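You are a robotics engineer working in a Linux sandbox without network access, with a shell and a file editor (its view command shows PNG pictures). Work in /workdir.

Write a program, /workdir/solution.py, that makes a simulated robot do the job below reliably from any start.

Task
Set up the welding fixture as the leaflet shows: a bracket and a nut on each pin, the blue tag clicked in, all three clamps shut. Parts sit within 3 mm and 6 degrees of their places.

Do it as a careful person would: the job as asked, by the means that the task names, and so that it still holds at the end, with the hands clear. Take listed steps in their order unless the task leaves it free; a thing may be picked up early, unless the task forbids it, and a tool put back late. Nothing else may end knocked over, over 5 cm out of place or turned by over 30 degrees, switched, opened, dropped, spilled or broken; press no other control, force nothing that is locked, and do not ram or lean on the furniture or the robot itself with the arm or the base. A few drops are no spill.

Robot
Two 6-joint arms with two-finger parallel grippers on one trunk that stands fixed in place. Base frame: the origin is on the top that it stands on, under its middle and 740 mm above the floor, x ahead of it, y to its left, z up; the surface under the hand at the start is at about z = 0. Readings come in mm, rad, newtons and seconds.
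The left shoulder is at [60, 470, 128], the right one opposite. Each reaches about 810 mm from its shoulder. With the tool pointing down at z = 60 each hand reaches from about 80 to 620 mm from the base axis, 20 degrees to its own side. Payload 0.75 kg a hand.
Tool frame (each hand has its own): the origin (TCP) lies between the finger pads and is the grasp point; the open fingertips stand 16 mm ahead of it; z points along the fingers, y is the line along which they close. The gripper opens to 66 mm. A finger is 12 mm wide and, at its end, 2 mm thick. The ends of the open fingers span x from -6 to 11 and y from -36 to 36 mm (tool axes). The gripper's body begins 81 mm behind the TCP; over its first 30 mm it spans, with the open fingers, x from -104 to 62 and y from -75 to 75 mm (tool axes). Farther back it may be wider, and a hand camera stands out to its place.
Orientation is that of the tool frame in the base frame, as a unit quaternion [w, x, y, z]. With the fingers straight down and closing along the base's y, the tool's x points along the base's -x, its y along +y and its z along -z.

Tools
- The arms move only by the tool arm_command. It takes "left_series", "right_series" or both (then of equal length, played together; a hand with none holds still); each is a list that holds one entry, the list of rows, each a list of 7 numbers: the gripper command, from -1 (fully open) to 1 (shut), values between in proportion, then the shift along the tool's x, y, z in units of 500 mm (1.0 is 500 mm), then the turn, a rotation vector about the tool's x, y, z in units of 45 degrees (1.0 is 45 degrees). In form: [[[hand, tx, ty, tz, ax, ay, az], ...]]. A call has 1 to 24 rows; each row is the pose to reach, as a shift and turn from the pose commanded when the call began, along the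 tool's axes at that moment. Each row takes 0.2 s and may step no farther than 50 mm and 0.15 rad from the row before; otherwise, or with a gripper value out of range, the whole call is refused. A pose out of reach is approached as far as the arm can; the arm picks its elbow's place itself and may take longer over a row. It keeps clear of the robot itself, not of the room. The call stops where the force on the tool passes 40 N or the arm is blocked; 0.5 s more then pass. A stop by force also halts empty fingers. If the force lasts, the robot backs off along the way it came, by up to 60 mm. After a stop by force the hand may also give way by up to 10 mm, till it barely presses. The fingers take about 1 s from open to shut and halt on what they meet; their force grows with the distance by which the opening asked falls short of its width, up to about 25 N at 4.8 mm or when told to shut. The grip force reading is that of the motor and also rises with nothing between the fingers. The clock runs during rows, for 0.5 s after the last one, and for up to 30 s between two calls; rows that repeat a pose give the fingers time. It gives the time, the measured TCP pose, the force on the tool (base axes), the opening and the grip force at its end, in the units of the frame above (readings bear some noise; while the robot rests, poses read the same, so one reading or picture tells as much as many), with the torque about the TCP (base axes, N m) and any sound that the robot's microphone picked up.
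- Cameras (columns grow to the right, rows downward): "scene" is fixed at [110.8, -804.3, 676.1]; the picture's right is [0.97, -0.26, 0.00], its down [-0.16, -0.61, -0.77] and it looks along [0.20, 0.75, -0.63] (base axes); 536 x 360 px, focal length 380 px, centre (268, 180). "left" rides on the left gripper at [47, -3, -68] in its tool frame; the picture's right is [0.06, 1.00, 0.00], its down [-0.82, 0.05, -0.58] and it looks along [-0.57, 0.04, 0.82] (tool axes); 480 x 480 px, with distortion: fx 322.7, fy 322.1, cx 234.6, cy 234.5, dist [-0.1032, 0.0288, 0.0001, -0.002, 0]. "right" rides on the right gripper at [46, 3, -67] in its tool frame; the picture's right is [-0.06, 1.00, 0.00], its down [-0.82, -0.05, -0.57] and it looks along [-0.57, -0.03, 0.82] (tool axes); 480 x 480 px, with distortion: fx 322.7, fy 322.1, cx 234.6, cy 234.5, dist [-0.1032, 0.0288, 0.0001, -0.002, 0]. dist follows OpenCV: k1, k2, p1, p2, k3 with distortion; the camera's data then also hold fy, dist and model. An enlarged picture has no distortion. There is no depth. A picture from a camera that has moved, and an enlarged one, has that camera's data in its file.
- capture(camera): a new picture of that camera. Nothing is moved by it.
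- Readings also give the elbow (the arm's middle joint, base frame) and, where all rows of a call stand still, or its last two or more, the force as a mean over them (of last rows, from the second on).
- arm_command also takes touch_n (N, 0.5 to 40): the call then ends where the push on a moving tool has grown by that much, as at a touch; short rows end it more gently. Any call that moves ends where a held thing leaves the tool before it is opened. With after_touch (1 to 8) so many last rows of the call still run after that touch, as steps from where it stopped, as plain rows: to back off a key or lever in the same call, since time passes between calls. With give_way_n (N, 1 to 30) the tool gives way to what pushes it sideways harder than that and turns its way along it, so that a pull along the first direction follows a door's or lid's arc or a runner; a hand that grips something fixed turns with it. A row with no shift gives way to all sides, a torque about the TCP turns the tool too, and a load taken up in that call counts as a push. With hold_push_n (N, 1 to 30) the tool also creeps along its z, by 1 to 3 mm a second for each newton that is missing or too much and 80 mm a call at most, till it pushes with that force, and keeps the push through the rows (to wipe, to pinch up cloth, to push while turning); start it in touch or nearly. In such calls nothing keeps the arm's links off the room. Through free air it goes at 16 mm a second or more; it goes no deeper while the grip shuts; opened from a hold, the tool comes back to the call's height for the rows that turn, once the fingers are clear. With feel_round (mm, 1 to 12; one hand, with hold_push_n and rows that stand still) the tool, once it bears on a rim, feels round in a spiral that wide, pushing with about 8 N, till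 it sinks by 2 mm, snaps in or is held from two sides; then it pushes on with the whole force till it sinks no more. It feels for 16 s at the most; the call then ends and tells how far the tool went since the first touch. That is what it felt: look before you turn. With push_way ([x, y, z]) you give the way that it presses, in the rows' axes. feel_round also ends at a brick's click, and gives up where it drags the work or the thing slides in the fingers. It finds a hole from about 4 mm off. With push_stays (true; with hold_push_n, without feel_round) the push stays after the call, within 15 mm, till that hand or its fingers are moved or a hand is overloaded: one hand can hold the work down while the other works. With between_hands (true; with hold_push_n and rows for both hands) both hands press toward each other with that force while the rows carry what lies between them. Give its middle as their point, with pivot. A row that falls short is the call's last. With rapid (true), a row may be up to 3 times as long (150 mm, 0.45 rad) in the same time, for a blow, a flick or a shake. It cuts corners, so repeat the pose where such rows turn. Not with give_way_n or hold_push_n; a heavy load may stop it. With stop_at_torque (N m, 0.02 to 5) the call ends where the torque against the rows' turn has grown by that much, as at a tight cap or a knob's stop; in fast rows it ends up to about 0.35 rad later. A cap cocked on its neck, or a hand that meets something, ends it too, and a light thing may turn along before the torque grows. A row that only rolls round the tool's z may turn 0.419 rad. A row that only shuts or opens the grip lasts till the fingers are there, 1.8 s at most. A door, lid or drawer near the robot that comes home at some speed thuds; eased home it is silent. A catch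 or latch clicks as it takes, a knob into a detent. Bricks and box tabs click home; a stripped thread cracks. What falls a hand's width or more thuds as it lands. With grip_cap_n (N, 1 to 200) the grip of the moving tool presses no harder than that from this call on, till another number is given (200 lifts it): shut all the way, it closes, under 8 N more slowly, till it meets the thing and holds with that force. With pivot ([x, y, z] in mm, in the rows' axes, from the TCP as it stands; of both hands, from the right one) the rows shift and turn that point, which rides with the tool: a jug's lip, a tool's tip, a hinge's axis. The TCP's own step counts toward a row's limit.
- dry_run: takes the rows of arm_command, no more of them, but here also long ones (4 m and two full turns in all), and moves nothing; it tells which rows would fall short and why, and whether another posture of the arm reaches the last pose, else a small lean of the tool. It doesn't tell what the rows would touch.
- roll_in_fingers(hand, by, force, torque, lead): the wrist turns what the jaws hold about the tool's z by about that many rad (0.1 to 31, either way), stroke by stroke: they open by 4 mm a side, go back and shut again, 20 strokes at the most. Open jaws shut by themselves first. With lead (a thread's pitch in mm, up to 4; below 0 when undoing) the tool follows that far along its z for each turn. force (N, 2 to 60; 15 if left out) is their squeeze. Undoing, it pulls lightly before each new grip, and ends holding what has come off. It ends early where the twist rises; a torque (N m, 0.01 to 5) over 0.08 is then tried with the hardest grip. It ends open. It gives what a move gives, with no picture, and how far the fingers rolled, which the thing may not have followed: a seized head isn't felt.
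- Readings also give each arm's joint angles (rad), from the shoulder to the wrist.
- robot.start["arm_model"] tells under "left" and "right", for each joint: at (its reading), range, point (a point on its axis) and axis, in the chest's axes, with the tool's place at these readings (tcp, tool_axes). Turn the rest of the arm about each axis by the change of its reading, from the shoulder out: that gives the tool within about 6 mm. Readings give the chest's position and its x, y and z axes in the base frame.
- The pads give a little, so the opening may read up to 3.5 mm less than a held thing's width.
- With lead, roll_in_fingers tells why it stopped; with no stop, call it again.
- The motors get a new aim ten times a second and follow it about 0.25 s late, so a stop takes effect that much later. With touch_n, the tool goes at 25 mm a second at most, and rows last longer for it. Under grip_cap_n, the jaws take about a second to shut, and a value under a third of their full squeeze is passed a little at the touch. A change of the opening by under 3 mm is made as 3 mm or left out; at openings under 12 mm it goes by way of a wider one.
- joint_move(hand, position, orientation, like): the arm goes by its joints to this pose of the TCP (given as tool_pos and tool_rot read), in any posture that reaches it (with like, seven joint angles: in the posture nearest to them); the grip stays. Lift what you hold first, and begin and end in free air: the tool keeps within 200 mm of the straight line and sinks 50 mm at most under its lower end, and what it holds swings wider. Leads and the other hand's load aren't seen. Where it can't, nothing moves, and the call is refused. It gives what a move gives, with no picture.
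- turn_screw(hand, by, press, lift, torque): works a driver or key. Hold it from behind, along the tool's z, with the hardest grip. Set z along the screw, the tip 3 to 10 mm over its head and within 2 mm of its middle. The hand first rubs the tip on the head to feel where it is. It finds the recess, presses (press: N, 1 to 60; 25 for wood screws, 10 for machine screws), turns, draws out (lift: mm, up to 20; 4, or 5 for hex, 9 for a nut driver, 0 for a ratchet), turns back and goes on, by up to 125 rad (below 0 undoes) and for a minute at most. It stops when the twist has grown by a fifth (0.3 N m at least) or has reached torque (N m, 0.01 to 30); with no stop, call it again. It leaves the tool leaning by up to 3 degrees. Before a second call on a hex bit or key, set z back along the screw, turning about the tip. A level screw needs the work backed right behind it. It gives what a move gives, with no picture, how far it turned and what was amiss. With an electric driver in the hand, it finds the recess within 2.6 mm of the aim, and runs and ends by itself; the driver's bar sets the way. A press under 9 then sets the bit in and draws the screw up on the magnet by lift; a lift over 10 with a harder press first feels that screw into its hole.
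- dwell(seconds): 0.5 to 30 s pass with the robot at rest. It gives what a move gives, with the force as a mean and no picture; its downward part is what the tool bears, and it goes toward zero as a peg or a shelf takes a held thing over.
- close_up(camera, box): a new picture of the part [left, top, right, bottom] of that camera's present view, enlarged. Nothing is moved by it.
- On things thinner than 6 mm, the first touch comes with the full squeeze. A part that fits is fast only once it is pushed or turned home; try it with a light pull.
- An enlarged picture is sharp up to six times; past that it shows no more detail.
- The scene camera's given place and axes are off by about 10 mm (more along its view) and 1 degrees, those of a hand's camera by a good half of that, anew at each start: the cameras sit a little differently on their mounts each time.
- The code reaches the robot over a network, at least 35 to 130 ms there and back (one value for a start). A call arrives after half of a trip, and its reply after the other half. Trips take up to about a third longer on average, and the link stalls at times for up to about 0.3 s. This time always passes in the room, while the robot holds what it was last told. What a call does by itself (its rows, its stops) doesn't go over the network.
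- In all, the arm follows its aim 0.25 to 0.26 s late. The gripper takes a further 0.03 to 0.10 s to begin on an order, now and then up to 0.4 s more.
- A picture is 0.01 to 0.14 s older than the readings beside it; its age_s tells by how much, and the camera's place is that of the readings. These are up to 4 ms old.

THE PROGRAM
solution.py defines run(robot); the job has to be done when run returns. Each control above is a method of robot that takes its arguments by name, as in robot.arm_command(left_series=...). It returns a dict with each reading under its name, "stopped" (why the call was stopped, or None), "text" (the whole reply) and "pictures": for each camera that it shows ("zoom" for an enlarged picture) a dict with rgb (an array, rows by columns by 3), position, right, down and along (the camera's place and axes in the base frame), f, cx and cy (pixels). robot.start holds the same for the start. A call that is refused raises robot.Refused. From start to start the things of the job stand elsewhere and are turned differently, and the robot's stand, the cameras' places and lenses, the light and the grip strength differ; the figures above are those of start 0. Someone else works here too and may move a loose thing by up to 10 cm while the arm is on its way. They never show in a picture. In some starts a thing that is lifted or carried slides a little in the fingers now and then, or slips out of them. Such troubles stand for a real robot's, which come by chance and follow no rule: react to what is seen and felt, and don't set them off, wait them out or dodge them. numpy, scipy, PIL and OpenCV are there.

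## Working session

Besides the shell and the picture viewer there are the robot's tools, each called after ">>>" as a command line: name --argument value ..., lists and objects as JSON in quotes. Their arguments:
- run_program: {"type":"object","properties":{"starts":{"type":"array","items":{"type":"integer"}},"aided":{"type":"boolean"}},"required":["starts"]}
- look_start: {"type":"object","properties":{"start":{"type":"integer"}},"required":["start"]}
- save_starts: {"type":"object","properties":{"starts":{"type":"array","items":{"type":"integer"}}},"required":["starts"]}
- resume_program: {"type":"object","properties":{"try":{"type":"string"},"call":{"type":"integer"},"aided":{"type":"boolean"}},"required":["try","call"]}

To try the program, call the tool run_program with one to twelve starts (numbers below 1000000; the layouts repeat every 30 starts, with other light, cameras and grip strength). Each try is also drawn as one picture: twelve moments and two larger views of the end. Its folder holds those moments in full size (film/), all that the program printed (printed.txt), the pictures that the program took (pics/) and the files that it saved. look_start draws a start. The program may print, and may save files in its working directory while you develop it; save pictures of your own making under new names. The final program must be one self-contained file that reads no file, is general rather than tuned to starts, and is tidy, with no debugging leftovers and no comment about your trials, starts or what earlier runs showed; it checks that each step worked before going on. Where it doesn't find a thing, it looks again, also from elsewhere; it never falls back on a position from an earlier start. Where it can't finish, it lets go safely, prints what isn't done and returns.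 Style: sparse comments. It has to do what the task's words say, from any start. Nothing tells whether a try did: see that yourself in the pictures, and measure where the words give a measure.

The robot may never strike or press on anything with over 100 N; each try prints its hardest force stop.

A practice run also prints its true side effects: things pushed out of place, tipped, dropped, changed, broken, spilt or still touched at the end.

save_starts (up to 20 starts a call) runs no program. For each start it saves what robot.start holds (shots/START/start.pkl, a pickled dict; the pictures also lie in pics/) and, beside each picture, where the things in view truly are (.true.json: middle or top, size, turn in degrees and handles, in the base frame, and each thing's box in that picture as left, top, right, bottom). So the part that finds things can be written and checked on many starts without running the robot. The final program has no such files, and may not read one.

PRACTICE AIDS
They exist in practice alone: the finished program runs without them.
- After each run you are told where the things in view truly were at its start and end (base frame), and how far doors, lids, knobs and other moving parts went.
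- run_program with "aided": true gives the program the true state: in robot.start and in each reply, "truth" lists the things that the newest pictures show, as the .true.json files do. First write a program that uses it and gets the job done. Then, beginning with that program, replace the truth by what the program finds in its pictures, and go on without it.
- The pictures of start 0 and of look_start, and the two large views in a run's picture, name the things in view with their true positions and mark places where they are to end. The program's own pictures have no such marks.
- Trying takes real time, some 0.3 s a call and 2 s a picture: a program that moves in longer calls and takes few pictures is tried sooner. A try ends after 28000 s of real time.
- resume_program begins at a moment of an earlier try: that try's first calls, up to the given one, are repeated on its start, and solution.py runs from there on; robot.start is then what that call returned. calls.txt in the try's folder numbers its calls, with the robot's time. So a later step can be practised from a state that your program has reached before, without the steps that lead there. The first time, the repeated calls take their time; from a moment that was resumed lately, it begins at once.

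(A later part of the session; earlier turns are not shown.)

```bash
cd /workdir; cat src/c_vision.py src/d_arm.py
```

```text
# ---------------------------------------------------------------- seeing

def camera_pose(picture):
    u, _, v = np.linalg.svd(np.array([picture["right"], picture["down"], picture["along"]]).T)
    pose = shift(*picture["position"])
    pose[:3, :3] = u @ v
    return pose


class Fit:
    """An edge fit: the pose, its information, how many edge points were in sight and the share that matched."""

    def __init__(self, pose, information=None, count=0, share=0.0):
        self.pose, self.information, self.count, self.share = pose, information, count, share


class View:
    """An undistorted picture of a hand's camera."""

    def __init__(self, picture, arm):
        self.arm = arm
        self.width = max(arm.width, arm.load.width + 2 if arm.load else 0)
        self.q = inverse(inv(arm.shoulder) @ camera_pose(picture) @ inv(arm.given_mount))
        self.focal = np.array([picture["f"], picture.get("fy", picture["f"])])
        self.middle = np.array([picture["cx"], picture["cy"]])
        self.size = np.array(picture["rgb"].shape[1::-1])
        lens = np.r_[np.c_[np.diag(self.focal), self.middle], [[0, 0, 1]]]
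        maps = cv2.initUndistortRectifyMap(lens, np.array(picture.get("dist", np.zeros(5)), float), None, lens,
                                           tuple(self.size), cv2.CV_32FC1)
        self.rgb = cv2.remap(picture["rgb"], *maps, cv2.INTER_CUBIC, borderMode=cv2.BORDER_REPLICATE)
        self.place()

    def place(self):
        self.tool = self.arm.tool_at(self.q)
        self.camera = self.tool @ self.arm.mount
        self.eye = self.camera[:3, 3]
        self.fingers = [Thing(shape, self.tool @ shift(y=side * self.width / 2)) for side, shape in FINGERS.items()]

    def blurred(self, sigma):
        return cv2.GaussianBlur(self.rgb.astype(np.float32), (0, 0), sigma)

    def project(self, pose, points):
        local = apply(inv(self.camera) @ pose, points)
        return local[..., :2] / np.maximum(local[..., 2:], 1) * self.focal + self.middle

    def on_level(self, pixels, z):
        flat = (np.asarray(pixels) - self.middle) / self.focal
        rays = np.c_[flat, np.ones(len(flat))] @ self.camera[:3, :3].T
        return self.eye + rays * ((z - self.eye[2]) / np.minimum(rays[:, 2], -0.05))[:, None]

    def in_sight(self, points, others):
        pixels = self.project(np.eye(4), points)
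        seen = ((pixels > 4) & (pixels < self.size - 5)).all(1)
        for other in self.fingers + list(others):
            seen[seen] = ~other.hides(points[seen], self.eye, 0.7)
        return seen

    def edges(self, shape, pose, others):
        points, tangents = shape.edges(apply(inv(pose), self.eye))
        world = apply(pose, points)
        lifted = world + 1.2 * (self.eye - world) / norm(self.eye - world)[:, None]
        seen = self.in_sight(lifted, others) & ~Thing(shape, pose).hides(world, self.eye, -0.25)
        return points[seen], tangents[seen]

    def normals(self, pose, points, tangents):
        pixels = self.project(pose, points)
        along = self.project(pose, points + 0.1 * tangents) - pixels
        return pixels, along[:, ::-1] * (-1, 1) / (norm(along)[:, None] + 1e-9)

    def scale(self, shape, pose):
        """Pixels per mm at the thing."""
        return self.focal[0] / norm(apply(pose, shape.centre) - self.eye)

    def scan(self, shape, pose, others, reach, turn=0.0, axes=np.eye(4)):
        """Best match of the edges on a grid of turns about z and shifts across it, in a frame fixed to the shape."""
        points, tangents = self.edges(shape, pose, others)
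        if len(points) < 8:
            return pose
        points, tangents = (column[::len(column) // 160 + 1] for column in (points, tangents))
        scale = self.scale(shape, pose)
        step = max(1 / scale, reach / 16, 0.3)
        image = self.blurred(step * scale)
        gradient = [cv2.Sobel(image, -1, dx, 1 - dx) * step * scale / 8 for dx in (1, 0)]
        steps = np.arange(-round(reach / step), round(reach / step) + 1) * step
        shifts = np.array(list(itertools.product(steps, steps))) @ axes[:3, :2].T
        turns = min(12, math.ceil(turn * shape.radius / step / 2))
        best = (-1, pose)
        for angle in np.linspace(-turn, turn, 2 * turns + 1) if turns else [0]:
            turned = pose @ axes @ rz(angle) @ inv(axes)
            normals = self.normals(turned, points, tangents)[1].astype(np.float32)
            pixels = self.project(turned, points + shifts[:, None]).astype(np.float32)
            across = norm(sum(cv2.remap(g, pixels, None, cv2.INTER_LINEAR) * normals[:, i, None]
                              for i, g in enumerate(gradient)))
            scores = (across / (across + 8)).mean(1) * (1 - 0.1 * (norm(shifts) / reach) ** 2)
            scores *= 1 - 0.1 * (angle / (turn or 1)) ** 2
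            if scores.max() > best[0]:
                best = (scores.max(), turned @ shift(*shifts[scores.argmax()]))
        return best[1]

    def fit(self, shape, pose, others, spread, reach=2.0, start=None, axes=np.eye(4)):
        """Draws the shape's edges onto the picture's; spread tells how far it may shift and turn in the axes."""
        prior, lever = pose, np.kron(np.eye(2), axes[:3, :3].T)
        lever[:3, 3:] = axes[:3, :3].T @ np.cross(axes[:3, 3], np.eye(3))
        stiffness = lever.T @ np.diag(1 / np.array(spread, float) ** 2) @ lever
        image, scale = self.blurred(0.7), self.scale(shape, pose)
        tolerance = max(0.8, shape.slack * scale)
        pose = pose if start is None else start
        for span in np.geomspace(max(4, reach * scale), 2 * tolerance, 6):
            points, tangents = self.edges(shape, pose, others)
            if len(points) < 8:
                return Fit(pose)
            pixels, normals = self.normals(pose, points, tangents)
            offsets, found = nearest_edges(image, pixels, normals, span)
            targets = pixels + normals * offsets[:, None]
            doubt = tolerance ** 2 * max(1, len(points) / 30)
            for _ in range(3):
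                relative = inv(self.camera) @ pose
                local = apply(relative, points)
                misses = ((self.project(pose, points) - targets) * normals).sum(1)
                pull = normals * self.focal / local[:, 2:]
                pull = np.c_[pull, -(pull * local[:, :2]).sum(1) / local[:, 2]] @ relative[:3, :3]
                slopes = np.c_[pull, np.cross(points, pull)]
                weights = found / (1 + (3 * misses / span) ** 2)
                information = slopes.T @ (slopes * weights[:, None])
                error = slopes.T @ (weights * misses) + doubt * stiffness @ to_vector(inv(prior) @ pose)
                pose = pose @ from_vector(-np.linalg.solve(information + doubt * stiffness, error))
        return Fit(pose, information, len(points), float((found & (abs(misses) < tolerance)).mean()))

    def measure(self, shape, pose, others, spread, reach, turn=0.0, axes=np.eye(4)):
        """Scans, then fits; from near and from farther, since a strong edge may draw a faint one off."""
        start = self.scan(shape, pose, others, reach, turn, axes)
        return max((self.fit(shape, pose, others, spread, span, start, axes) for span in (0.7, 2)), key=lambda fit: fit.share)

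    def colours(self):
        """Masks of what is not the table's teal, by the colour names of the parts."""
        r, g, b = cv2.split(self.blurred(1.0))
        teal = (g - r) / (g + r + 12)
        table = (teal > 0.1) & (teal < 0.45) & (b < 1.45 * g) & (g > 30)
        level, light = (np.median(teal[table]), np.median(g[table])) if table.sum() > 2000 else (0.25, 80)
        plain = teal < 0.45 * level
        return {"any": plain, "white": plain & (g > light) & (r < 1.5 * b),
                "blue": (b > 1.45 * g + 4) & (b > 1.8 * r),
                "copper": (r > 1.7 * b + 6) & (r > 1.25 * g) & (g > 1.15 * b) | (r > 235) & (r > 1.3 * b), "glare": r > 235,
                "red": (r > 2.3 * g) & (r > 2 * b) & (r > 50) & (g < 1.3 * b)}

    def open_table(self, others, level=0.0):
        """Mask of the pixels whose sight reaches the level past the fingers and the given things."""
        u, v = np.meshgrid(np.arange(0, self.size[0], 4) + 1.5, np.arange(0, self.size[1], 4) + 1.5)
        points = self.on_level(np.c_[u.ravel(), v.ravel()], level + 1)
        seen = norm(points - self.eye) < 2.2 * (self.eye[2] - level)
        for other in self.fingers + list(others):
            seen[seen] = ~other.hides(points[seen], self.eye, 2.0 if other in self.fingers else 3.0)
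        return cv2.resize(seen.reshape(u.shape).astype(np.uint8), tuple(self.size), interpolation=cv2.INTER_NEAREST) > 0

    def outline(self, shape, pose, size, corner=0.0, zoom=1.0):
        mask = np.zeros((size, size), np.uint8)
        for piece in shape.pieces:
            pixels = np.clip((self.project(pose, piece) - corner) * zoom, -2000, 2000)
            cv2.fillConvexPoly(mask, cv2.convexHull(np.round(pixels * 8).astype(np.int32)), 1, shift=3)
        return mask

    def evidence(self, kind, seen):
        """For each pixel, how well it suits the inside and the surroundings of a thing of this kind."""
        own, other = self.colours[kind.colour], self.colours["any"]
        inside = np.select([own, other], [1, 0.3], -1)
        outside = 1 - 2 * (own if kind.colour in ("blue", "copper") else other)
        return np.float32(inside * seen), np.float32(outside * seen)

    def detect(self, kinds, others, level=0.0):
        """Score, kind and pose of each thing that rests on the level."""
        seen, found = self.open_table(others, level), []
        scale, claimed = self.focal[0] / (self.eye[2] - level), np.zeros(seen.shape, np.uint8)
        for colour in ("blue", "copper", "any"):
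            group = [kind for kind in kinds if kind.colour.replace("white", "any") == colour]
            for _ in range(8 if group else 0):
                size = max(3, round(0.5 * scale * min(kind.width for kind in group)))
                dense = cv2.blur(np.float32(self.colours[colour] & seen & (claimed == 0)), (size, size))
                if dense.max() < 0.7:
                    break
                blobs = cv2.connectedComponents(np.uint8(dense > dense.max() - 0.1))[1]
                blob = blobs == blobs.flat[dense.argmax()]
                pixels = np.argwhere(blob)[:, ::-1]
                seed = pixels[norm(pixels - pixels.mean(0)).argmin()]
                score, kind, pose = max((self.explain(kind, rest, seed, level, seen)
                                         for kind in group for rest in kind.rests), key=lambda entry: entry[0])
                if score > 0.3:
                    found.append((score, kind, pose))
                    blob = self.outline(kind.shape, pose, len(seen))
                    cv2.circle(blob, seed.tolist(), size, 1, -1)
                claimed |= cv2.dilate(np.uint8(blob), np.ones((size + 2, size + 2)))
        return found

    def explain(self, kind, rest, pixel, level, seen):
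        """The best match of a kind, lying in the given way, with the blob at the pixel."""
        evidence, centre = self.evidence(kind, seen), apply(rest, kind.shape.centre)
        upright = rest[2, 2] > 0.9
        period = kind.period if upright else 2 * math.pi
        at = self.on_level([pixel], level + centre[2])[0]
        pose = shift(*at - centre) @ rest
        for turns, slack in ((np.arange(0, period + 0.01, 0.2), 0.7 * kind.shape.radius),
                             (np.linspace(-0.15, 0.15, 7) if period else [0], 6)):
            at = apply(pose, kind.shape.centre)
            score, pose = self.match(kind.shape, [shift(*at) @ rz(a) @ shift(*-at) @ pose for a in turns], evidence, slack)
        body = self.outline(kind.shape, pose, len(seen))
        rim = 2 * math.ceil(7 * self.focal[0] / norm(self.eye - at)) + 1
        share = seen[cv2.dilate(body, np.ones((rim, rim))) > 0].sum() / max(cv2.dilate(body, np.ones((rim, rim))).sum(), 1)
        return score / (0.4 + 0.6 * share) - 0.02 * (not upright), kind, pose

    def match(self, shape, poses, evidence, slack):
        """The pose, shifted by up to slack, whose outline is filled with the colour and has none around it."""
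        centre = apply(poses[0], shape.centre)
        middle = self.project(np.eye(4), centre)
        scale = self.focal[0] / max(apply(inv(self.camera), centre)[2], 40)
        zoom = min(1.0, 36 / (shape.radius * scale))
        half, slide, rim = (math.ceil(length * scale * zoom) for length in (1.35 * shape.radius + 8, slack, 7))
        cut = np.c_[np.eye(2) * zoom, half + slide - middle * zoom]
        images = [cv2.warpAffine(image, cut, (2 * (half + slide) + 1,) * 2) for image in evidence]
        best = (-9, poses[0])
        for pose in poses:
            body = self.outline(shape, pose, 2 * half + 1, middle - half / zoom, zoom)
            around = cv2.dilate(body, cv2.getStructuringElement(cv2.MORPH_ELLIPSE, (2 * rim + 1,) * 2)) - body
            scores = sum(cv2.matchTemplate(image, np.float32(mask), cv2.TM_CCORR) / max(int(mask.sum()), 1)
                         for image, mask in zip(images, (body, around))) / 2
            _, score, _, place = cv2.minMaxLoc(scores)
            if score > best[0]:
                pixel = middle + (np.array(place) - slide) / zoom
                best = (score, shift(*self.on_level([pixel], centre[2])[0] - centre) @ pose)
        return best

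    def locate(self, thing, others, reach, turn=0.12):
        """Fits a thing that rests near its pose."""
        shape, axes = thing.shape, shift(*thing.shape.centre) @ rotation(thing.pose).T
        turn *= bool(thing.kind.period) or thing.pose[2, 2] < 0.9
        return self.measure(shape, thing.pose, others, (5, 5, 1, 0.003, 0.003, turn + 1e-4), reach, turn, axes)

    def filled(self, kind, pose, others):
        """The share of a thing's surface in sight that has its colour."""
        points = apply(pose, kind.shape.centre + 0.85 * (kind.cloud - kind.shape.centre))
        lifted = points + 4 * (self.eye - points) / norm(self.eye - points)[:, None]
        u, v = np.round(self.project(np.eye(4), points[self.in_sight(lifted, others)])).astype(int).T
        return (self.colours[kind.colour] | self.colours["glare"])[v, u].sum() / max(len(u), 5)


def nearest_edges(image, pixels, normals, reach):
    """Offset along each normal to the strongest near edge, and whether there is one."""
    steps = np.arange(-reach - 1, reach + 1.01, 0.5)
    across = pixels[:, None] + steps[:, None] * normals[:, None]
    along = (normals[:, ::-1] * (-1, 1))[:, None]
    profiles = sum(cv2.remap(image, (across + k * along).astype(np.float32), None, cv2.INTER_LINEAR,
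                             borderMode=cv2.BORDER_REPLICATE) for k in (-1, 0, 1)) / 3
    slopes = norm(np.gradient(profiles, steps, axis=1)) / math.sqrt(3)
    before, here, after = slopes[:, :-2], slopes[:, 1:-1], slopes[:, 2:]
    peaks = np.where((here >= before) & (here > after), here, 0)
    best = np.arange(len(pixels)), np.argmax(peaks * np.exp(-(steps[1:-1] / reach) ** 2), axis=1)
    bend = np.minimum(before[best] - 2 * here[best] + after[best], -1e-6)
    offsets = steps[1:-1][best[1]] + np.clip(0.25 * (before[best] - after[best]) / bend, -0.5, 0.5)
    return offsets, peaks[best] > 1.5 + 0.006 * profiles.mean((1, 2))


def find_plate(views):
    """Rough pose of the plate: a rectangle that is not table, with three red handles behind it."""
    cell = 4
    grid = np.stack(np.meshgrid(np.arange(-100, 750, cell), np.arange(-450, 450, cell), indexing="ij"), -1)
    solid, handles = np.zeros((2, *grid.shape[:2]), np.float32)
    for view in views:
        colours, seen = view.colours, view.open_table([])
        for image, z, total in ((colours["any"] * 2 - 1, TOP, solid), (colours["red"], PIVOT_Z, handles)):
            pixels = view.project(shift(z=z), np.dstack([grid, np.zeros(grid.shape[:2])])).astype(np.float32)
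            total += cv2.remap((image * seen).astype(np.float32), pixels, None, cv2.INTER_LINEAR)
    solid, handles = np.clip(solid, -1, 1), cv2.dilate(np.clip(handles, 0, 1), np.ones((5, 5)))
    window = np.stack(np.meshgrid(*[np.arange(-65, 66) * cell] * 2, indexing="ij"), -1)
    found = []
    for yaw in np.radians(np.arange(-40, 41, 2)):
        x, y = np.moveaxis(window @ rz(yaw)[:2, :2], -1, 0)
        out = np.maximum(abs(x - 35) - 120, abs(y) - 160)
        body = np.select([out < -30, out < 0, (out < 25) & (x < 150)], [0.4, 1, -1])
        grips = (abs(x - PIVOT_X - 50) < 28) & (abs((y + 50) % 100 - 50) < 8) & (abs(y) < 120)
        scores = sum(cv2.filter2D(image, -1, (weight * mask / abs(mask).sum()).astype(np.float32), borderType=0)
                     for image, mask, weight in ((solid, body, 1), (handles, grips, 0.3)))
        found.append((scores.max(), yaw, *grid.reshape(-1, 2)[scores.argmax()]))
    _, yaw, x, y = max(found)
    return shift(x, y) @ rz(yaw)




def find_leaflet(views, others):
    """Pose of the leaflet that leans behind the plate: light inside its border and not beyond it."""
    slope = np.array([191, 0, 263]) / 325
    up, across = np.arange(10, 200, 20), np.arange(-200, 201, 20)
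    border = [[a * slope + (0, side * (210 + out), 2) for a in up for side in (-1, 1)]
              + [(0, y, 2) - out * slope * (1, 1, out < 0) for y in across] for out in (-5, 5)]
    shifts = np.array(list(itertools.product(np.arange(190, 310, 4), np.arange(-180, 181, 5), [0])))
    lights = [cv2.blur(np.float32((view.colours["white"] * 2 - 1) * view.open_table(others)), (5, 5)) for view in views]
    found = []
    for yaw in np.radians(np.arange(-9, 9.1, 1.5)):
        scores = 0
        for view, light in zip(views, lights):
            for points, sign in zip(border, (1, -1)):
                pixels = view.project(np.eye(4), apply(rz(yaw), points) + shifts[:, None])
                scores += sign * cv2.remap(light, np.float32(pixels), None, cv2.INTER_LINEAR).sum(1)
        found.append((scores.max(), yaw, *shifts[scores.argmax()]))
    _, yaw, x, y, _ = max(found)
    return shift(x, y) @ rz(yaw)
# ---------------------------------------------------------------- one arm

WIDEST = 66.0
# The soft joints trail their command: by sag and friction per N m of load, and by friction without load.
SAG = np.array([0, 3.0, 1.9, 0, 0, 0]) / 1000
LOAD_FRICTION = np.array([0, 2.0, 1.1, 0, 0, 0]) / 1000
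FRICTION = np.array([2.0, 2.5, 2.5, 2.5, 3.5, 3.0]) / 1000
# Calibration: joint offsets, the camera's seat on its mount, the shoulder's place and tilt.
CALIBRATION_SPREAD = np.array([0.1, 0.02, 0.02, 0.04, 0.04, 0.04, 6, 6, 6, 0.01, 0.01, 0.01, 30, 30, 3, 0.012, 0.012])


class Arm:
    """Joint values are the motors' readings; poses are true ones, through the calibration."""

    def __init__(self, robot, side):
        self.robot, self.side = robot, side
        self.sign = 1 if side == "left" else -1
        self.joint_signs = np.array([-1, 1, 1, -1, 1, -1]) if side == "left" else np.ones(6)
        self.shoulder = shift(60, 470 * self.sign, 128)
        self.heard = []
        self.note(robot.start)
        self.lens = robot.start["pictures"][side]
        self.given_mount = inv(self.shoulder @ forward(self.q)) @ camera_pose(self.lens)
        self.base_frame, self.sightings = np.eye(4), []
        self.set_calibration(0 * CALIBRATION_SPREAD)
        self.opening, self.aim = WIDEST, self.q
        self.lean, self.bias = np.zeros(6), np.zeros(6)
        self.command = self.shoulder @ forward(self.q)
        self.load, self.berth = None, None
        self.synced = False

    def note(self, reply):
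        self.reply, self.width = reply, reply[self.side + "_gripper_width"]
        self.force = np.array(reply.get(self.side + "_mean force", reply[self.side + "_wrist_force"]))
        self.heard += [line for line in reply["text"].splitlines() if line.startswith("heard")]
        q = np.delete(reply[self.side + "_joint angles"], 2) * self.joint_signs
        pose = forward(q)
        pose[:3, 3] = reply[self.side + "_tool_pos"] - self.shoulder[:3, 3]
        finer = inverse(pose)
        self.q = finer if finer is not None and abs(finer - q).max() < 0.01 else q

    def set_calibration(self, values):
        self.calibration, self.offsets = values, values[:6]
        self.mount = from_vector(values[6:12]) @ self.given_mount
        self.root = shift(*values[12:15]) @ self.base_frame @ self.shoulder @ rx(values[15]) @ ry(values[16])

    def calibrate(self):
        """Fits the calibration to all sightings of the plate; returns how many agree with it."""
        def misses(values):
            self.set_calibration(values)
            return np.array([weight @ to_vector(camera @ inv(self.tool_at(q) @ self.mount))
                             for q, camera, weight in self.sightings])

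        values = self.calibration
        for turn in range(8):
            miss = misses(values)
            slopes = np.stack([(misses(values + step) - miss) / 1e-4 for step in np.eye(len(values)) * 1e-4], -1)
            squares = (miss ** 2).sum(1)
            weights = 1 / (1 + squares / max(15, 2 * np.median(squares))) ** 2 if turn > 2 else np.ones(len(miss))
            normal = np.einsum("nij,n,nik->jk", slopes, weights, slopes) + np.diag(CALIBRATION_SPREAD ** -2)
            values = values - np.linalg.solve(
                normal, np.einsum("nij,n,ni->j", slopes, weights, miss) + values / CALIBRATION_SPREAD ** 2)
        return int(((misses(values) ** 2).sum(1) < 30).sum())

    def sight_plate(self, view, fit):
        scatter = np.linalg.inv(fit.information + 1e-6 * np.eye(6)) * 0.3 + np.diag([0.25] * 3 + [0.001] * 3) ** 2
        self.sightings.append((view.q, inv(fit.pose) @ view.camera, np.linalg.cholesky(np.linalg.inv(scatter)).T))

    def tool_at(self, q):
        return self.root @ forward(q + self.offsets)

    @property
    def tool(self):
        return self.tool_at(self.q)

    def solve(self, pose, slack=0.0):
        q = inverse(inv(self.root) @ pose)
        if q is None:
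            return None
        q -= self.offsets
        return q if ((q > LOWEST - slack) & (q < HIGHEST + slack / 3)).all() else None

    def look(self, points=None, margin=0.0):
        """A picture, enlarged to the points and a margin round them if they are given."""
        if points is not None:
            local = apply(inv(self.tool @ self.mount), points)
            depth, lens = np.maximum(local[:, 2:], 20), self.lens
            flat = np.clip(np.r_[(local[:, :2] - margin) / depth, (local[:, :2] + margin) / depth], -0.9, 0.9)
            flat *= 1 + lens["dist"][0] * (flat ** 2).sum(1, keepdims=True)
            size = len(lens["rgb"])
            pixels = np.clip(flat * lens["f"] + (lens["cx"], lens["cy"]), 0, size)
            side = max(size // 5, int(np.ptp(pixels, axis=0).max()))
            if side < 0.8 * size:
                left, top = np.clip((pixels.min(0) + pixels.max(0) - side) / 2, 0, size - side).astype(int).tolist()
                reply = self.robot.close_up(camera=self.side, box=[left, top, left + side, top + side])
                return View(reply["pictures"]["zoom"], self)
        return View(self.robot.capture(camera=self.side)["pictures"][self.side], self)

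    def sync(self):
        """Makes the commanded pose known again after a stop; the hand must be in free air."""
        if not self.synced:
            x, y, z, w = Rotation.from_matrix(self.command[:3, :3]).as_quat()
            self.note(self.robot.joint_move(hand=self.side, position=self.command[:3, 3].tolist(),
                                            orientation=[w, x, y, z], like=self.reply[self.side + "_joint angles"]))
            self.synced = True

    def commands(self, path):
        for q in path:
            self.lean = np.clip(self.lean + (q - self.aim) / 0.002, -1, 1)
            self.aim = q
            load = weight_torques(q)
            yield self.shoulder @ forward(q + self.bias - SAG * load + self.lean * (FRICTION + LOAD_FRICTION * abs(load)))

    def series(self, poses):
        moves = [to_vector(inv(self.command) @ pose) / np.repeat([500, math.pi / 4], 3) for pose in poses]
        return {self.side + "_series": [[[1 - 2 * self.opening / WIDEST, *move.tolist()] for move in moves]]}

    def allows(self, path):
        """Whether the robot's own guard lets the hand go this way close to the arm's foot, with some to spare."""
        poses = [forward(q) for q in [*np.linspace(self.aim, path[0], 5)[1:-1], *path]]
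        poses = [self.shoulder @ shift(*-4 * pose[:2, 3] / norm(pose[:2, 3]), -3) @ pose for pose in poses]
        short = re.search(r"fall short: row ([\d, ]+)", self.robot.dry_run(**self.series(poses))["text"])
        return not short or int(short[1].split(",")[-1]) <= 3

    def send(self, poses, **options):
        """Plays commanded poses as rows; returns why the arm stopped, if it did."""
        steps, last = [], self.command
        for pose in poses:
            move = to_vector(inv(last) @ pose)
            count = max(1, math.ceil(max(norm(move[:3]) / 48, norm(move[3:]) / 0.145)))
            steps += [last @ from_vector(move * (i + 1) / count) for i in range(count)]
            last = pose
        while steps:
            chunk, steps = steps[:24], steps[24:]
            self.note(self.robot.arm_command(**self.series(chunk), **options))
            self.command = chunk[-1]
            stop = self.reply["stopped"] or ("hand out of reach" in self.reply["text"] and "a pose is out of reach")
            if stop:
                self.command, self.aim, self.synced = self.shoulder @ forward(self.q), self.q, False
                return stop
        return None

    def follow(self, path, hold=2, **options):
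        return self.send(list(self.commands(list(path) + [path[-1]] * hold)), **options)

    def line(self, goals, step):
        """Joint values along straight lines from the present aim through the goals."""
        path = []
        for start, goal in zip([self.tool_at(self.aim), *goals], goals):
            move = to_vector(inv(start) @ goal)
            count = max(1, math.ceil(max(norm(move[:3]) / step, norm(move[3:]) / 0.06)))
            path += [self.solve(start @ from_vector(move * (i + 1) / count), slack=0.12) for i in range(count)]
        if any(q is None for q in path):
            raise Failed("a pose is out of reach")
        return path

    def slide(self, *goals, step=8.0, hold=2, **options):
        stop = self.follow(self.line(goals, step), hold, **options)
        if stop:
            raise Failed(stop)

    def learn(self, gain=1.0):
        """Takes what the arm falls short of its aim into the next commands."""
        self.bias = np.clip(self.bias + gain * (self.aim - self.q), -0.03, 0.03)

    def land(self, near, goal, tolerance):
        """Comes to the goal from a pose near it, again while it ends too far off; tells whether it got there."""
        for attempt in range(4):
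            if attempt:
                self.learn(0.6)
            self.slide(near, *[near] * bool(attempt), goal, step=4, hold=3, touch_n=15)
            miss = norm(self.tool[:3, 3] - goal[:3, 3])
            if miss < tolerance or miss > 7:
                break
        return miss < 2 * tolerance

    def grip(self, opening):
        self.opening = float(np.clip(opening, 0, WIDEST))
        self.send([self.command] * 2)

    def body(self, q, opening):
        """Points on the hand and the forearm, and the room that each needs."""
        frames = links(q + self.offsets)
        hand = np.concatenate([BODY_CLOUD] + [cloud + (0, side * opening / 2, 0) for side, cloud in FINGER_CLOUDS.items()])
        forearm = apply(self.root @ frames[1], np.outer(np.linspace(0, FOREARM, 11), (1, 0, 0)))
        return (np.r_[apply(self.tool_at(q), hand), forearm],
                np.r_[np.clip((8 - hand[:, 2]) / 20, 0, 4), np.full(len(forearm), 40)])

    def gaps(self, q, opening, things):
        """Spare room between the arm and the table, its own upper arm, the guarded zone round its foot and each thing."""
        points, needed = self.body(q, opening)
        elbow = apply(self.root @ links(q + self.offsets)[0], ELBOW) - self.root[:3, 3]
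        hand = points[:-11] - self.root[:3, 3]
        own = norm(hand - np.clip(hand @ elbow / UPPER_ARM ** 2, 0, 1)[:, None] * elbow).min() - 55
        return np.r_[(points[:, 2] - needed).min(), own, gaps([Thing(ARM_ZONE, shift(*self.root[:2, 3]))] + things, points, needed)]
```

```bash
cd /workdir; cat src/e_cell.py src/f_search.py src/g_plan.py
```

```text
# ---------------------------------------------------------------- the work cell

def reach_cost(q):
    """Grows as the arm nears its full stretch or a joint's end."""
    return (np.clip(1 - np.minimum(q - LOWEST, HIGHEST - q) / 0.3, 0, 1) ** 2).sum()


class Cell:
    """Both arms, what stands around them, and the ways between."""

    def __init__(self, robot):
        self.arms = [Arm(robot, "right"), Arm(robot, "left")]
        self.fixed, self.loose, self.levers = [], [], []
        self.plate = Thing(PLATE, np.eye(4))
        self.active = None
        self.chance = np.random.default_rng(0)

    def things(self, *without):
        held = [arm.load.part for arm in self.arms if arm.load]
        return [thing for thing in self.fixed + self.loose if thing not in without and thing not in held]

    def room(self, arm, q, things):
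        least = arm.gaps(q, max(arm.opening, arm.width), things).min()
        if arm.load:
            points = apply(arm.tool_at(q) @ arm.load.seat, arm.load.part.kind.cloud)
            least = min(least, points[:, 2].min(), *gaps(things, points))
        return least

    def sweep(self, arm, corners):
        """Joint values, one for each row, along straight legs in joint space."""
        dense = np.concatenate([np.linspace(a, b, 13)[1:] for a, b in zip(corners, corners[1:])])
        dense = np.r_[[corners[0]], dense]
        poses = [forward(q) for q in dense]
        moves = np.array([to_vector(inv(a) @ b) for a, b in zip(poses, poses[1:])])
        stride = 22 if arm.load else 32
        along = np.r_[0, np.cumsum(np.maximum(norm(moves[:, :3]) / stride, norm(moves[:, 3:]) / 0.125) + 1e-6)]
        steps = np.full(math.ceil(along[-1]) + 2, 1.0)
        steps[[0, -2, -1]] = 0.5, 0.6, 0.3
        at = np.cumsum(steps) / steps.sum() * along[-1]
        return np.array([np.interp(at, along, column) for column in dense.T]).T

    def route(self, arm, goal):
        """A free way to the goal: straight if it can be, else up and over, else by a detour."""
        things, start = self.things() + [Thing(CLUTTER, np.eye(4))], arm.aim
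        ends = [(arm.tool_at(q)[:3, 3], self.room(arm, q, things)) for q in (start, goal)]

        def free(corners, wanted):
            path = self.sweep(arm, corners)
            path = np.r_[path, (path + np.r_[corners[:1], path[:-1]]) / 2]
            for q in self.chance.permutation(path):
                at = arm.tool_at(q)[:3, 3]
                if self.room(arm, q, things) < min([wanted] + [room - 2 + norm(at - end) / 8 for end, room in ends]):
                    return False
            return True

        def raised(q, height):
            pose = arm.tool_at(q)
            pose[2, 3] = max(pose[2, 3], height)
            toward = arm.root[:2, 3] - pose[:2, 3]
            found = (arm.solve(shift(*toward / norm(toward) * back) @ pose) for back in range(0, 200, 20))
            return next((q for q in found if q is not None), q)

        for height in (0, 110, 140, 180, 220, 260):
            corners = [start, raised(start, height), raised(goal, height), goal]
            if free(corners, 18):
                return self.sweep(arm, corners)
        return self.sweep(arm, self.detour(start, goal, free))

    def detour(self, start, goal, free):
        """Grows trees of free joint values from both ends until they meet."""
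        trees, weights = [[[start]], [[goal]]], np.array([1, 1, 0.7, 0.5, 0.5, 0.25])
        for turn in range(1200):
            own, other, wanted = trees[turn % 2], trees[1 - turn % 2], 15 if turn < 400 else 8
            aim = own[self.chance.integers(len(own))][-1] + self.chance.normal(size=6) * self.chance.uniform(0.02, 0.3) / weights
            aim = np.clip(aim, LOWEST, HIGHEST)
            branch = min(own, key=lambda branch: norm((branch[-1] - aim) * weights))
            if free([branch[-1], aim], wanted):
                own.append(branch + [aim])
                nearest = min(other, key=lambda branch: norm((branch[-1] - aim) * weights))
                if free([aim, nearest[-1]], wanted):
                    corners = (own[-1] + nearest[::-1])[::-1 if turn % 2 else 1]
                    for i in range(len(corners) - 2, 0, -1):
                        if free([corners[i - 1], corners[i + 1]], wanted):
                            del corners[i]
                    return corners
        raise Failed("no free way")

    def travel(self, arm, goal):
        if self.active not in (None, arm):
            self.park(self.active)
        self.active = arm
        path = self.route(arm, goal)
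        arm.bias *= 0.5
        stop = arm.follow(path)
        if stop:
            raise Failed(stop)
        arm.sync()

    def park(self, arm):
        self.travel(arm, inverse(shift(210, -20 * arm.sign, 150) @ pointing_down()))
        self.active = None

    def viewpoint(self, arm, point, distance, turn, roll=0.0):
        """Joint values from which the camera has the point a little above the middle of its picture."""
        pose = turn @ rx(roll)
        pose[:3, 3] = point - apply(pose, arm.mount[:3, 3] + distance * np.array([-0.42, 0, 0.91]))
        return arm.solve(pose)

    def look_at(self, arm, point, distance, side=None, without=()):
        """Takes a picture of the point from as steep a free place as the arm reaches, if wanted from one side."""
        things, options = self.things(*without), []
        for yaw, pitch in itertools.product(np.arange(24) * math.pi / 12, (-0.45, -0.3, -0.15, 0, 0.15, 0.3)):
            q = self.viewpoint(arm, point, distance, pointing_down(yaw, pitch))
            if q is not None:
                cost = 4 * (pitch + 0.45) ** 2 + reach_cost(q) + 0.1 * abs(q - arm.aim).max()
                if side is not None:
                    cost = 4 * pitch ** 2 + reach_cost(q) - math.cos(yaw - side)
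                options.append((cost, q))
        for _, q in sorted(options, key=lambda option: option[0]):
            eye = (arm.tool_at(q) @ arm.mount)[:3, 3]
            if (self.room(arm, q, self.things() + [Thing(MAST_ZONE, self.mast.pose)]) >= 15
                    and not any(thing.hides([point], eye)[0] for thing in things)):
                self.travel(arm, q)
                return arm.look()
        return None

    def find_fixture(self):
        """Finds the plate, and by looking at it calibrates both arms."""
        for arm in self.arms[::-1]:
            arm.sync()
            self.park(arm)
        for pitch in (-0.1, 0.2):
            views = []
            for arm in self.arms:
                for x, y, yaw in ((250, 200, 0.5), (240, 130, 1.1)):
                    self.travel(arm, arm.solve(shift(x, y * arm.sign, 300) @ pointing_down(-yaw * arm.sign, pitch)))
                    views.append(arm.look())
            self.set_base(inv(find_plate(views)))
            if all(self.calibrate(arm) for arm in self.arms[::-1]):
                return
            for arm in self.arms:
                arm.base_frame, arm.sightings, self.fixed = np.eye(4), [], []
                arm.set_calibration(0 * CALIBRATION_SPREAD)
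        raise Failed("the fixture was not found")

    def set_base(self, base):
        self.levers = [Thing(LEVER, shift(PIVOT_X, y, PIVOT_Z)) for y in STATIONS]
        self.leaflet = Thing(LEAFLET, shift(PIVOT_X + 115))
        self.mast, self.feet = Thing(MAST, base), []
        for arm in self.arms:
            arm.base_frame = base
            arm.set_calibration(arm.calibration)
            self.feet.append(Thing(ARM_FOOT, shift(*arm.root[:2, 3])))
        self.fixed = ([self.plate, self.leaflet, self.mast] + self.feet + self.levers
                      + [Thing(CLAMP_FOOT, shift(PIVOT_X, y)) for y in STATIONS])

    def calibrate(self, arm):
        agreed, seen_from = 0, []
        for _ in range(24):
            options = []
            for _ in range(2000):
                x, y, distance, yaw, pitch, roll = self.chance.uniform(
                    (-30, -100, 170, -math.pi, -0.45, -0.25), (50, 100, 330, math.pi, 0.4, 0.25))
                if agreed < 2:
                    x, y, distance, pitch = 20, y / 3, distance / 4 + 260, pitch / 2
                q = self.viewpoint(arm, np.array([x, y, TOP]), distance, pointing_down(yaw, pitch), roll)
                if q is not None and arm.tool_at(q)[2, 3] > (200 if agreed < 2 else 120) and reach_cost(q) < 0.5:
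                    options.append(q)
                if len(options) == 25:
                    break
            options.sort(key=lambda q: -min([norm((q - p) * (2, 2, 1.5, 1.5, 1.5, 0.6)) for p in seen_from] or [0]))
            q = next((q for q in options if self.room(arm, q, self.things()) >= ROOMY
                      and self.room(arm, q, [Thing(t.shape, shift(z=30) @ t.pose) for t in self.fixed]) >= ROOMY), None)
            if q is None:
                continue
            seen_from.append(q)
            self.travel(arm, q)
            view, others = arm.look(), self.things(self.plate)
            pose = view.scan(PLATE, np.eye(4), others, *((48, 0.12) if agreed < 3 else (16, 0.04)), shift(*PLATE.centre))
            fit = view.fit(PLATE, pose, others, [40] * 3 + [0.2] * 3, reach=8)
            if fit.count > 80 and fit.share > 0.7:
                arm.sight_plate(view, fit)
                agreed = arm.calibrate()
            if agreed >= 11:
                break
        self.feet[self.arms.index(arm)].pose = shift(*arm.root[:2, 3])
        self.mast.pose = shift(*np.mean([foot.pose[:2, 3] for foot in self.feet], 0))
        return agreed >= 7




# ---------------------------------------------------------------- finding the parts

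COUNTS = {"tag": 1, "electrode": 3, "pin": 3, "block": 3, "bracket": 3, "nut": 3, "holder": 1}


class Bench(Cell):
    """The cell with the loose parts on its table."""

    def __init__(self, robot):
        super().__init__(robot)
        # What the holder should have, as long as that has not been seen.
        self.slots = [(KINDS[name], shift(x, y, z) @ rz(math.pi / 2))
                      for name, x, z in (("pin", 18, 4), ("nut", -18, HOLDER_TOP)) for y in HOLDER_ROW]
        self.last_seen = None

    def parts(self, name):
        return [thing for thing in self.loose if thing.kind.name == name]

    def missing(self):
        known = [thing.kind for thing in self.loose] + [kind for kind, _ in self.slots]
        return [KINDS[name] for name, count in COUNTS.items() if known.count(KINDS[name]) < count]

    def forget(self, thing):
        self.last_seen = thing.pose[:3, 3] * (1, 1, 0)
        self.slots += [(part.kind, inv(thing.pose) @ part.pose) for part in thing.stock]
        self.loose = [other for other in self.loose if other is not thing and other not in thing.stock]
        for other in self.loose:
            other.stock = [part for part in other.stock if part is not thing]

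    def view_of(self, point, distance, side=None, without=()):
        for arm in sorted(self.arms, key=lambda arm: norm(arm.root[:2, 3] - point[:2]) - 100 * (arm is self.active)):
            view = self.look_at(arm, np.array(point, float), distance, side, without)
            if view:
                return view
        return None

    def survey(self):
        views = [self.look_at(arm, np.array([230, 140 * arm.sign, 30.0]), 340, without=[self.leaflet])
                 or self.look_at(arm, np.array([150, 200 * arm.sign, 80.0]), 300, without=[self.leaflet])
                 for arm in sorted(self.arms, key=lambda arm: arm is not self.active)]
        views = [view for view in views if view]
        self.leaflet.pose = find_leaflet(views, self.things(self.leaflet))
        self.search(views=views)

    def notice(self, view):
        """Takes in the missing things that the view shows; returns the places of doubtful ones."""
        doubtful = []
        for score, kind, pose in sorted(view.detect(self.missing(), self.things()), key=lambda entry: -entry[0]):
            thing = Thing(kind.shape, pose, kind)
            fit = view.locate(thing, self.things(), 8) if score > 0.55 else Fit(pose)
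            centre = apply(fit.pose, kind.shape.centre)
            if any(other.gap([centre]) < 5 for other in self.things()) or kind not in self.missing():
                continue
            if fit.share > 0.45 and score + fit.share > 1.25:
                thing.pose = fit.pose
                self.loose.append(thing)
            elif score > 0.45 or kind.colour in ("blue", "copper"):
                doubtful.append(centre)
        return doubtful

    def search(self, near=None, views=()):
        """Looks at the least known part of the table, again and again, until nothing is missing."""
        grid = np.array(list(itertools.product(range(-420, 520, 30), range(-780, 781, 30), [1.0])))
        span = np.min([norm(grid[:, :2] - arm.root[:2, 3]) for arm in self.arms], 0)
        grid = grid[(span > 115) & (span < 640) & (grid[:, 0] > self.mast.pose[0, 3] - 80)]
        grid = grid[[all(thing.gap([point]) > 0 for thing in self.fixed) for point in grid]]
        between = norm(grid[:, None] - grid)
        likely = np.exp(-(norm((grid - self.mast.pose[:3, 3] - (280, 0, 0)) / (330, 560, 1)) ** 4))
        wanted = likely if near is None else 0.02 * likely + np.exp(-(norm(grid - near) / 120) ** 2)
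        doubts, views = np.ones(len(grid)), list(views)
        for turn in range(45 if near is None else 16):
            if not self.missing():
                return
            if not views:
                hand = self.active.tool[:3, 3] if self.active else np.zeros(3)
                gain = (between < 150) @ wanted / (1 + norm(grid - hand) / 700)
                weights = wanted * (between[gain.argmax()] < 150)
                target = weights @ grid / weights.sum() + (0, 0, TOP + 2)
                wanted *= 1 - 0.7 * np.exp(-(norm(grid - target) / 110) ** 2)
                side = self.chance.uniform(-math.pi, math.pi) if turn > 12 else None
                views = [self.view_of(target, 330 if turn % 4 < 3 else 270, side)]
            view = views.pop()
            if view is None:
                continue
            doubtful = self.notice(view)
            self.trace("search", view)
            seen = view.in_sight(grid, self.things()) & (norm(grid - view.eye) < 1.45 * view.eye[2])
            u, v = view.project(np.eye(4), grid[seen]).astype(int).T
            strange = np.uint8((view.colours["any"] | view.colours["blue"]) & view.open_table(self.things()))
            strange = cv2.dilate(cv2.erode(strange, np.ones((7, 7))), np.ones((45, 45)))
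            wanted[seen] *= np.where(strange[v, u], 0.6, 0.02)
            wanted[[any(thing.gap([point]) < 8 for thing in self.loose) for point in grid]] = 0
            for point in doubtful:
                nearest = norm(grid - point).argmin()
                wanted[nearest] += 12 * doubts[nearest] * likely[nearest]
                doubts[between[nearest] < 70] *= 0.1
        raise Failed("not found: " + ", ".join(kind.name for kind in self.missing()))

    def stock(self, holder):
        """Finds which row of the holder has the pins and which the nuts."""
        for side in (None, math.pi / 2, -math.pi / 2, 0):
            view = self.view_of(holder.pose[:3, 3] + (0, 0, 30), 230, side)
            if view is None:
                continue
            holder.pose = view.locate(holder, self.things(holder), 8).pose
            guesses = []
            for turn in (0, math.pi):
                stock = [Thing(kind.shape, holder.pose @ rz(turn) @ slot, kind) for kind, slot in self.slots]
                guesses.append((np.mean([view.locate(part, self.things(), 2).share for part in stock]), stock))
            (worse, _), (better, stock) = sorted(guesses, key=lambda guess: guess[0])
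            print("stock", round(worse, 2), round(better, 2))
            if better > worse + 0.15:
                for part in stock:
                    part.depth = HOLDER_TOP + 6 - part.pose[2, 3]
                holder.stock, self.slots = stock, []
                self.loose += stock
                return
        raise Failed("the pins and nuts were not found")


# ---------------------------------------------------------------- choosing arm and grasp

UP = np.array([0, 0, 1.0])
FAN = [point for radius in (0.25, 0.6, 1.2) for point in ring(radius, 1, sides=8)[:-1]]
RELAY_COST = 1.2


class Berth:
    """A part's pose, the grasp on it, and the way out from there: up by rise, then on along way, length in all."""

    def __init__(self, arm, pose, grasp, spare, rise, way):
        self.arm, self.pose, self.grasp, self.opening = arm, pose, grasp, min(grasp.width + spare, WIDEST)
        self.rise, self.way, self.length, self.cost = rise, way / norm(way), 0.0, 0.0

    def tool(self, out=0.0, aside=(0, 0)):
        offset = self.way * max(0, out - self.rise) + (*aside, min(out, self.rise))
        return shift(*offset) @ self.pose @ self.grasp.pose

    @property
    def reached(self):
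        """Where the held part is, counted from its pose."""
        return (self.arm.tool @ inv(self.grasp.pose) - self.pose)[:3, 3]

    def leave(self):
        ahead = [self.tool(self.rise, self.reached[:2])] if self.reached[2] < self.rise - 1 else []
        self.arm.slide(*ahead, self.tool(self.length), hold=1)
        self.arm.berth = None


class Site:
    """Where a part of some kind is taken or left, or the bare hand works, and the ways to reach in there.

    The fingers open by spare beyond the part; a thorough site tries more turns and more ways out.
    """

    def __init__(self, things, pose, depth, spare, kind=None, thorough=False):
        self.kind, self.pose, self.spare, self.thorough = kind, pose, spare, thorough
        self.things = [thing for thing in things
                       if norm(apply(thing.pose, thing.shape.centre) - pose[:3, 3]) < thing.shape.radius + 520]
        self.rises = [depth + 7] if depth else [3, 28]
        self.grace = np.maximum(3, 3 - gaps(self.things, apply(pose, kind.cloud))) if kind else None
        step = (kind.period or math.pi / (36 if thorough else 12)) if kind else 2 * math.pi
        flips = kind.flips if kind and pose[2, 2] < 0.9 else [np.eye(4)]
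        self.spins = [pose @ flip @ rz(angle) for flip in flips for angle in np.arange(0, 6.28, step)]
        self.reached, self.checked = {}, {}

    def reachable(self, arm, grasp):
        """Cost and pose of each turn of the part that the arm reaches with the grasp."""
        if (arm, grasp) not in self.reached:
            found, lying = [], self.kind and self.pose[2, 2] < 0.9
            for pose in self.spins:
                tool = pose @ grasp.pose
                q = None if lying and abs(tool[2, 1]) > 0.1 else arm.solve(tool)
                if q is not None:
                    lean = math.acos(min(1, -tool[2, 2]))
                    found.append((2 * lean ** 2 + reach_cost(q) + 0.03 * abs(q[3]) + 0.01 * abs(q[5]) + grasp.cost, pose))
            self.reached[arm, grasp] = sorted(found, key=lambda entry: entry[0])
        return self.reached[arm, grasp]

    def berth(self, arm, grasp):
        if (arm, grasp) not in self.checked:
            best = None
            for cost, pose in self.reachable(arm, grasp):
                back = -(pose @ grasp.pose)[:3, 2]
                ways = [(self.rises[0], UP), *itertools.product(self.rises, (back, back + (-0.5, 0, 0), back * (3, 3, 1)))]
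                ways += [(self.rises[0], way) for way in FAN if self.thorough]
                for extra, (rise, way) in enumerate(ways):
                    least = cost + 0.03 * min(extra, 7)
                    if best and least >= best.cost:
                        break
                    berth = Berth(arm, pose, grasp, self.spare, rise, way)
                    berth.cost = least + self.clear(berth)
                    if berth.cost < (best.cost if best else math.inf):
                        best = berth
                    if berth.length < self.rises[0]:
                        break
            self.checked[arm, grasp] = best
        return self.checked[arm, grasp]

    def clear(self, berth, least=0.5):
        """Follows the way out until the hand is well clear, which sets its length; returns what its tightness costs."""
        arm, rise, path, tightest, guarded = berth.arm, berth.rise, [], ROOMY, ROOMY
        own = [Thing(self.kind.shape, berth.pose)] if self.kind else []
        for out in [*np.linspace(0, rise, 2 + int(rise / 12)), *np.arange(rise + 11, 140, 11)]:
            q = arm.solve(berth.tool(out))
            if q is None:
                break
            _, upper_arm, zone, *rooms = arm.gaps(q, berth.opening, self.things + own)
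            if own:
                rooms[-1] = 3 * rooms[-1] + 2
            if own and out > self.rises[0]:
                rooms.extend(gaps(self.things, apply(berth.tool(out) @ inv(berth.grasp.pose), self.kind.cloud)) + self.grace)
            room = min(upper_arm, zone + 8, *rooms)
            if room < least:
                break
            path.append(q)
            berth.length, tightest, guarded = out, min(tightest, room), min(guarded, zone)
            if out >= max(45, rise + 15) and min(room, zone) > 13:
                if guarded > 16 or arm.allows(path[::-1]):
                    return (1 + 2 * self.thorough) * 0.6 * max(0, 1 - tightest / 6) ** 2 + max(0, 16 - guarded) / 40 + reach_cost(q) / 2
                berth.length = 0
                break
        return math.inf


def best_transfer(arms, choice, sites, limit=math.inf):
    """The cheapest berths, one at each site, with one arm and one grasp of the choice, and their cost."""
    options = [(sum(site.reachable(arm, grasp)[0][0] for site in sites), arm, grasp)
               for arm, grasp in itertools.product(arms, choice) if all(site.reachable(arm, grasp) for site in sites)]
    best = None
    for least, arm, grasp in sorted(options, key=lambda option: option[0]):
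        if least < limit and all(site.berth(arm, grasp) for site in sites):
            berths = [site.berth(arm, grasp) for site in sites]
            if sum(berth.cost for berth in berths) < limit:
                limit, best = sum(berth.cost for berth in berths), berths
    return limit, best
```

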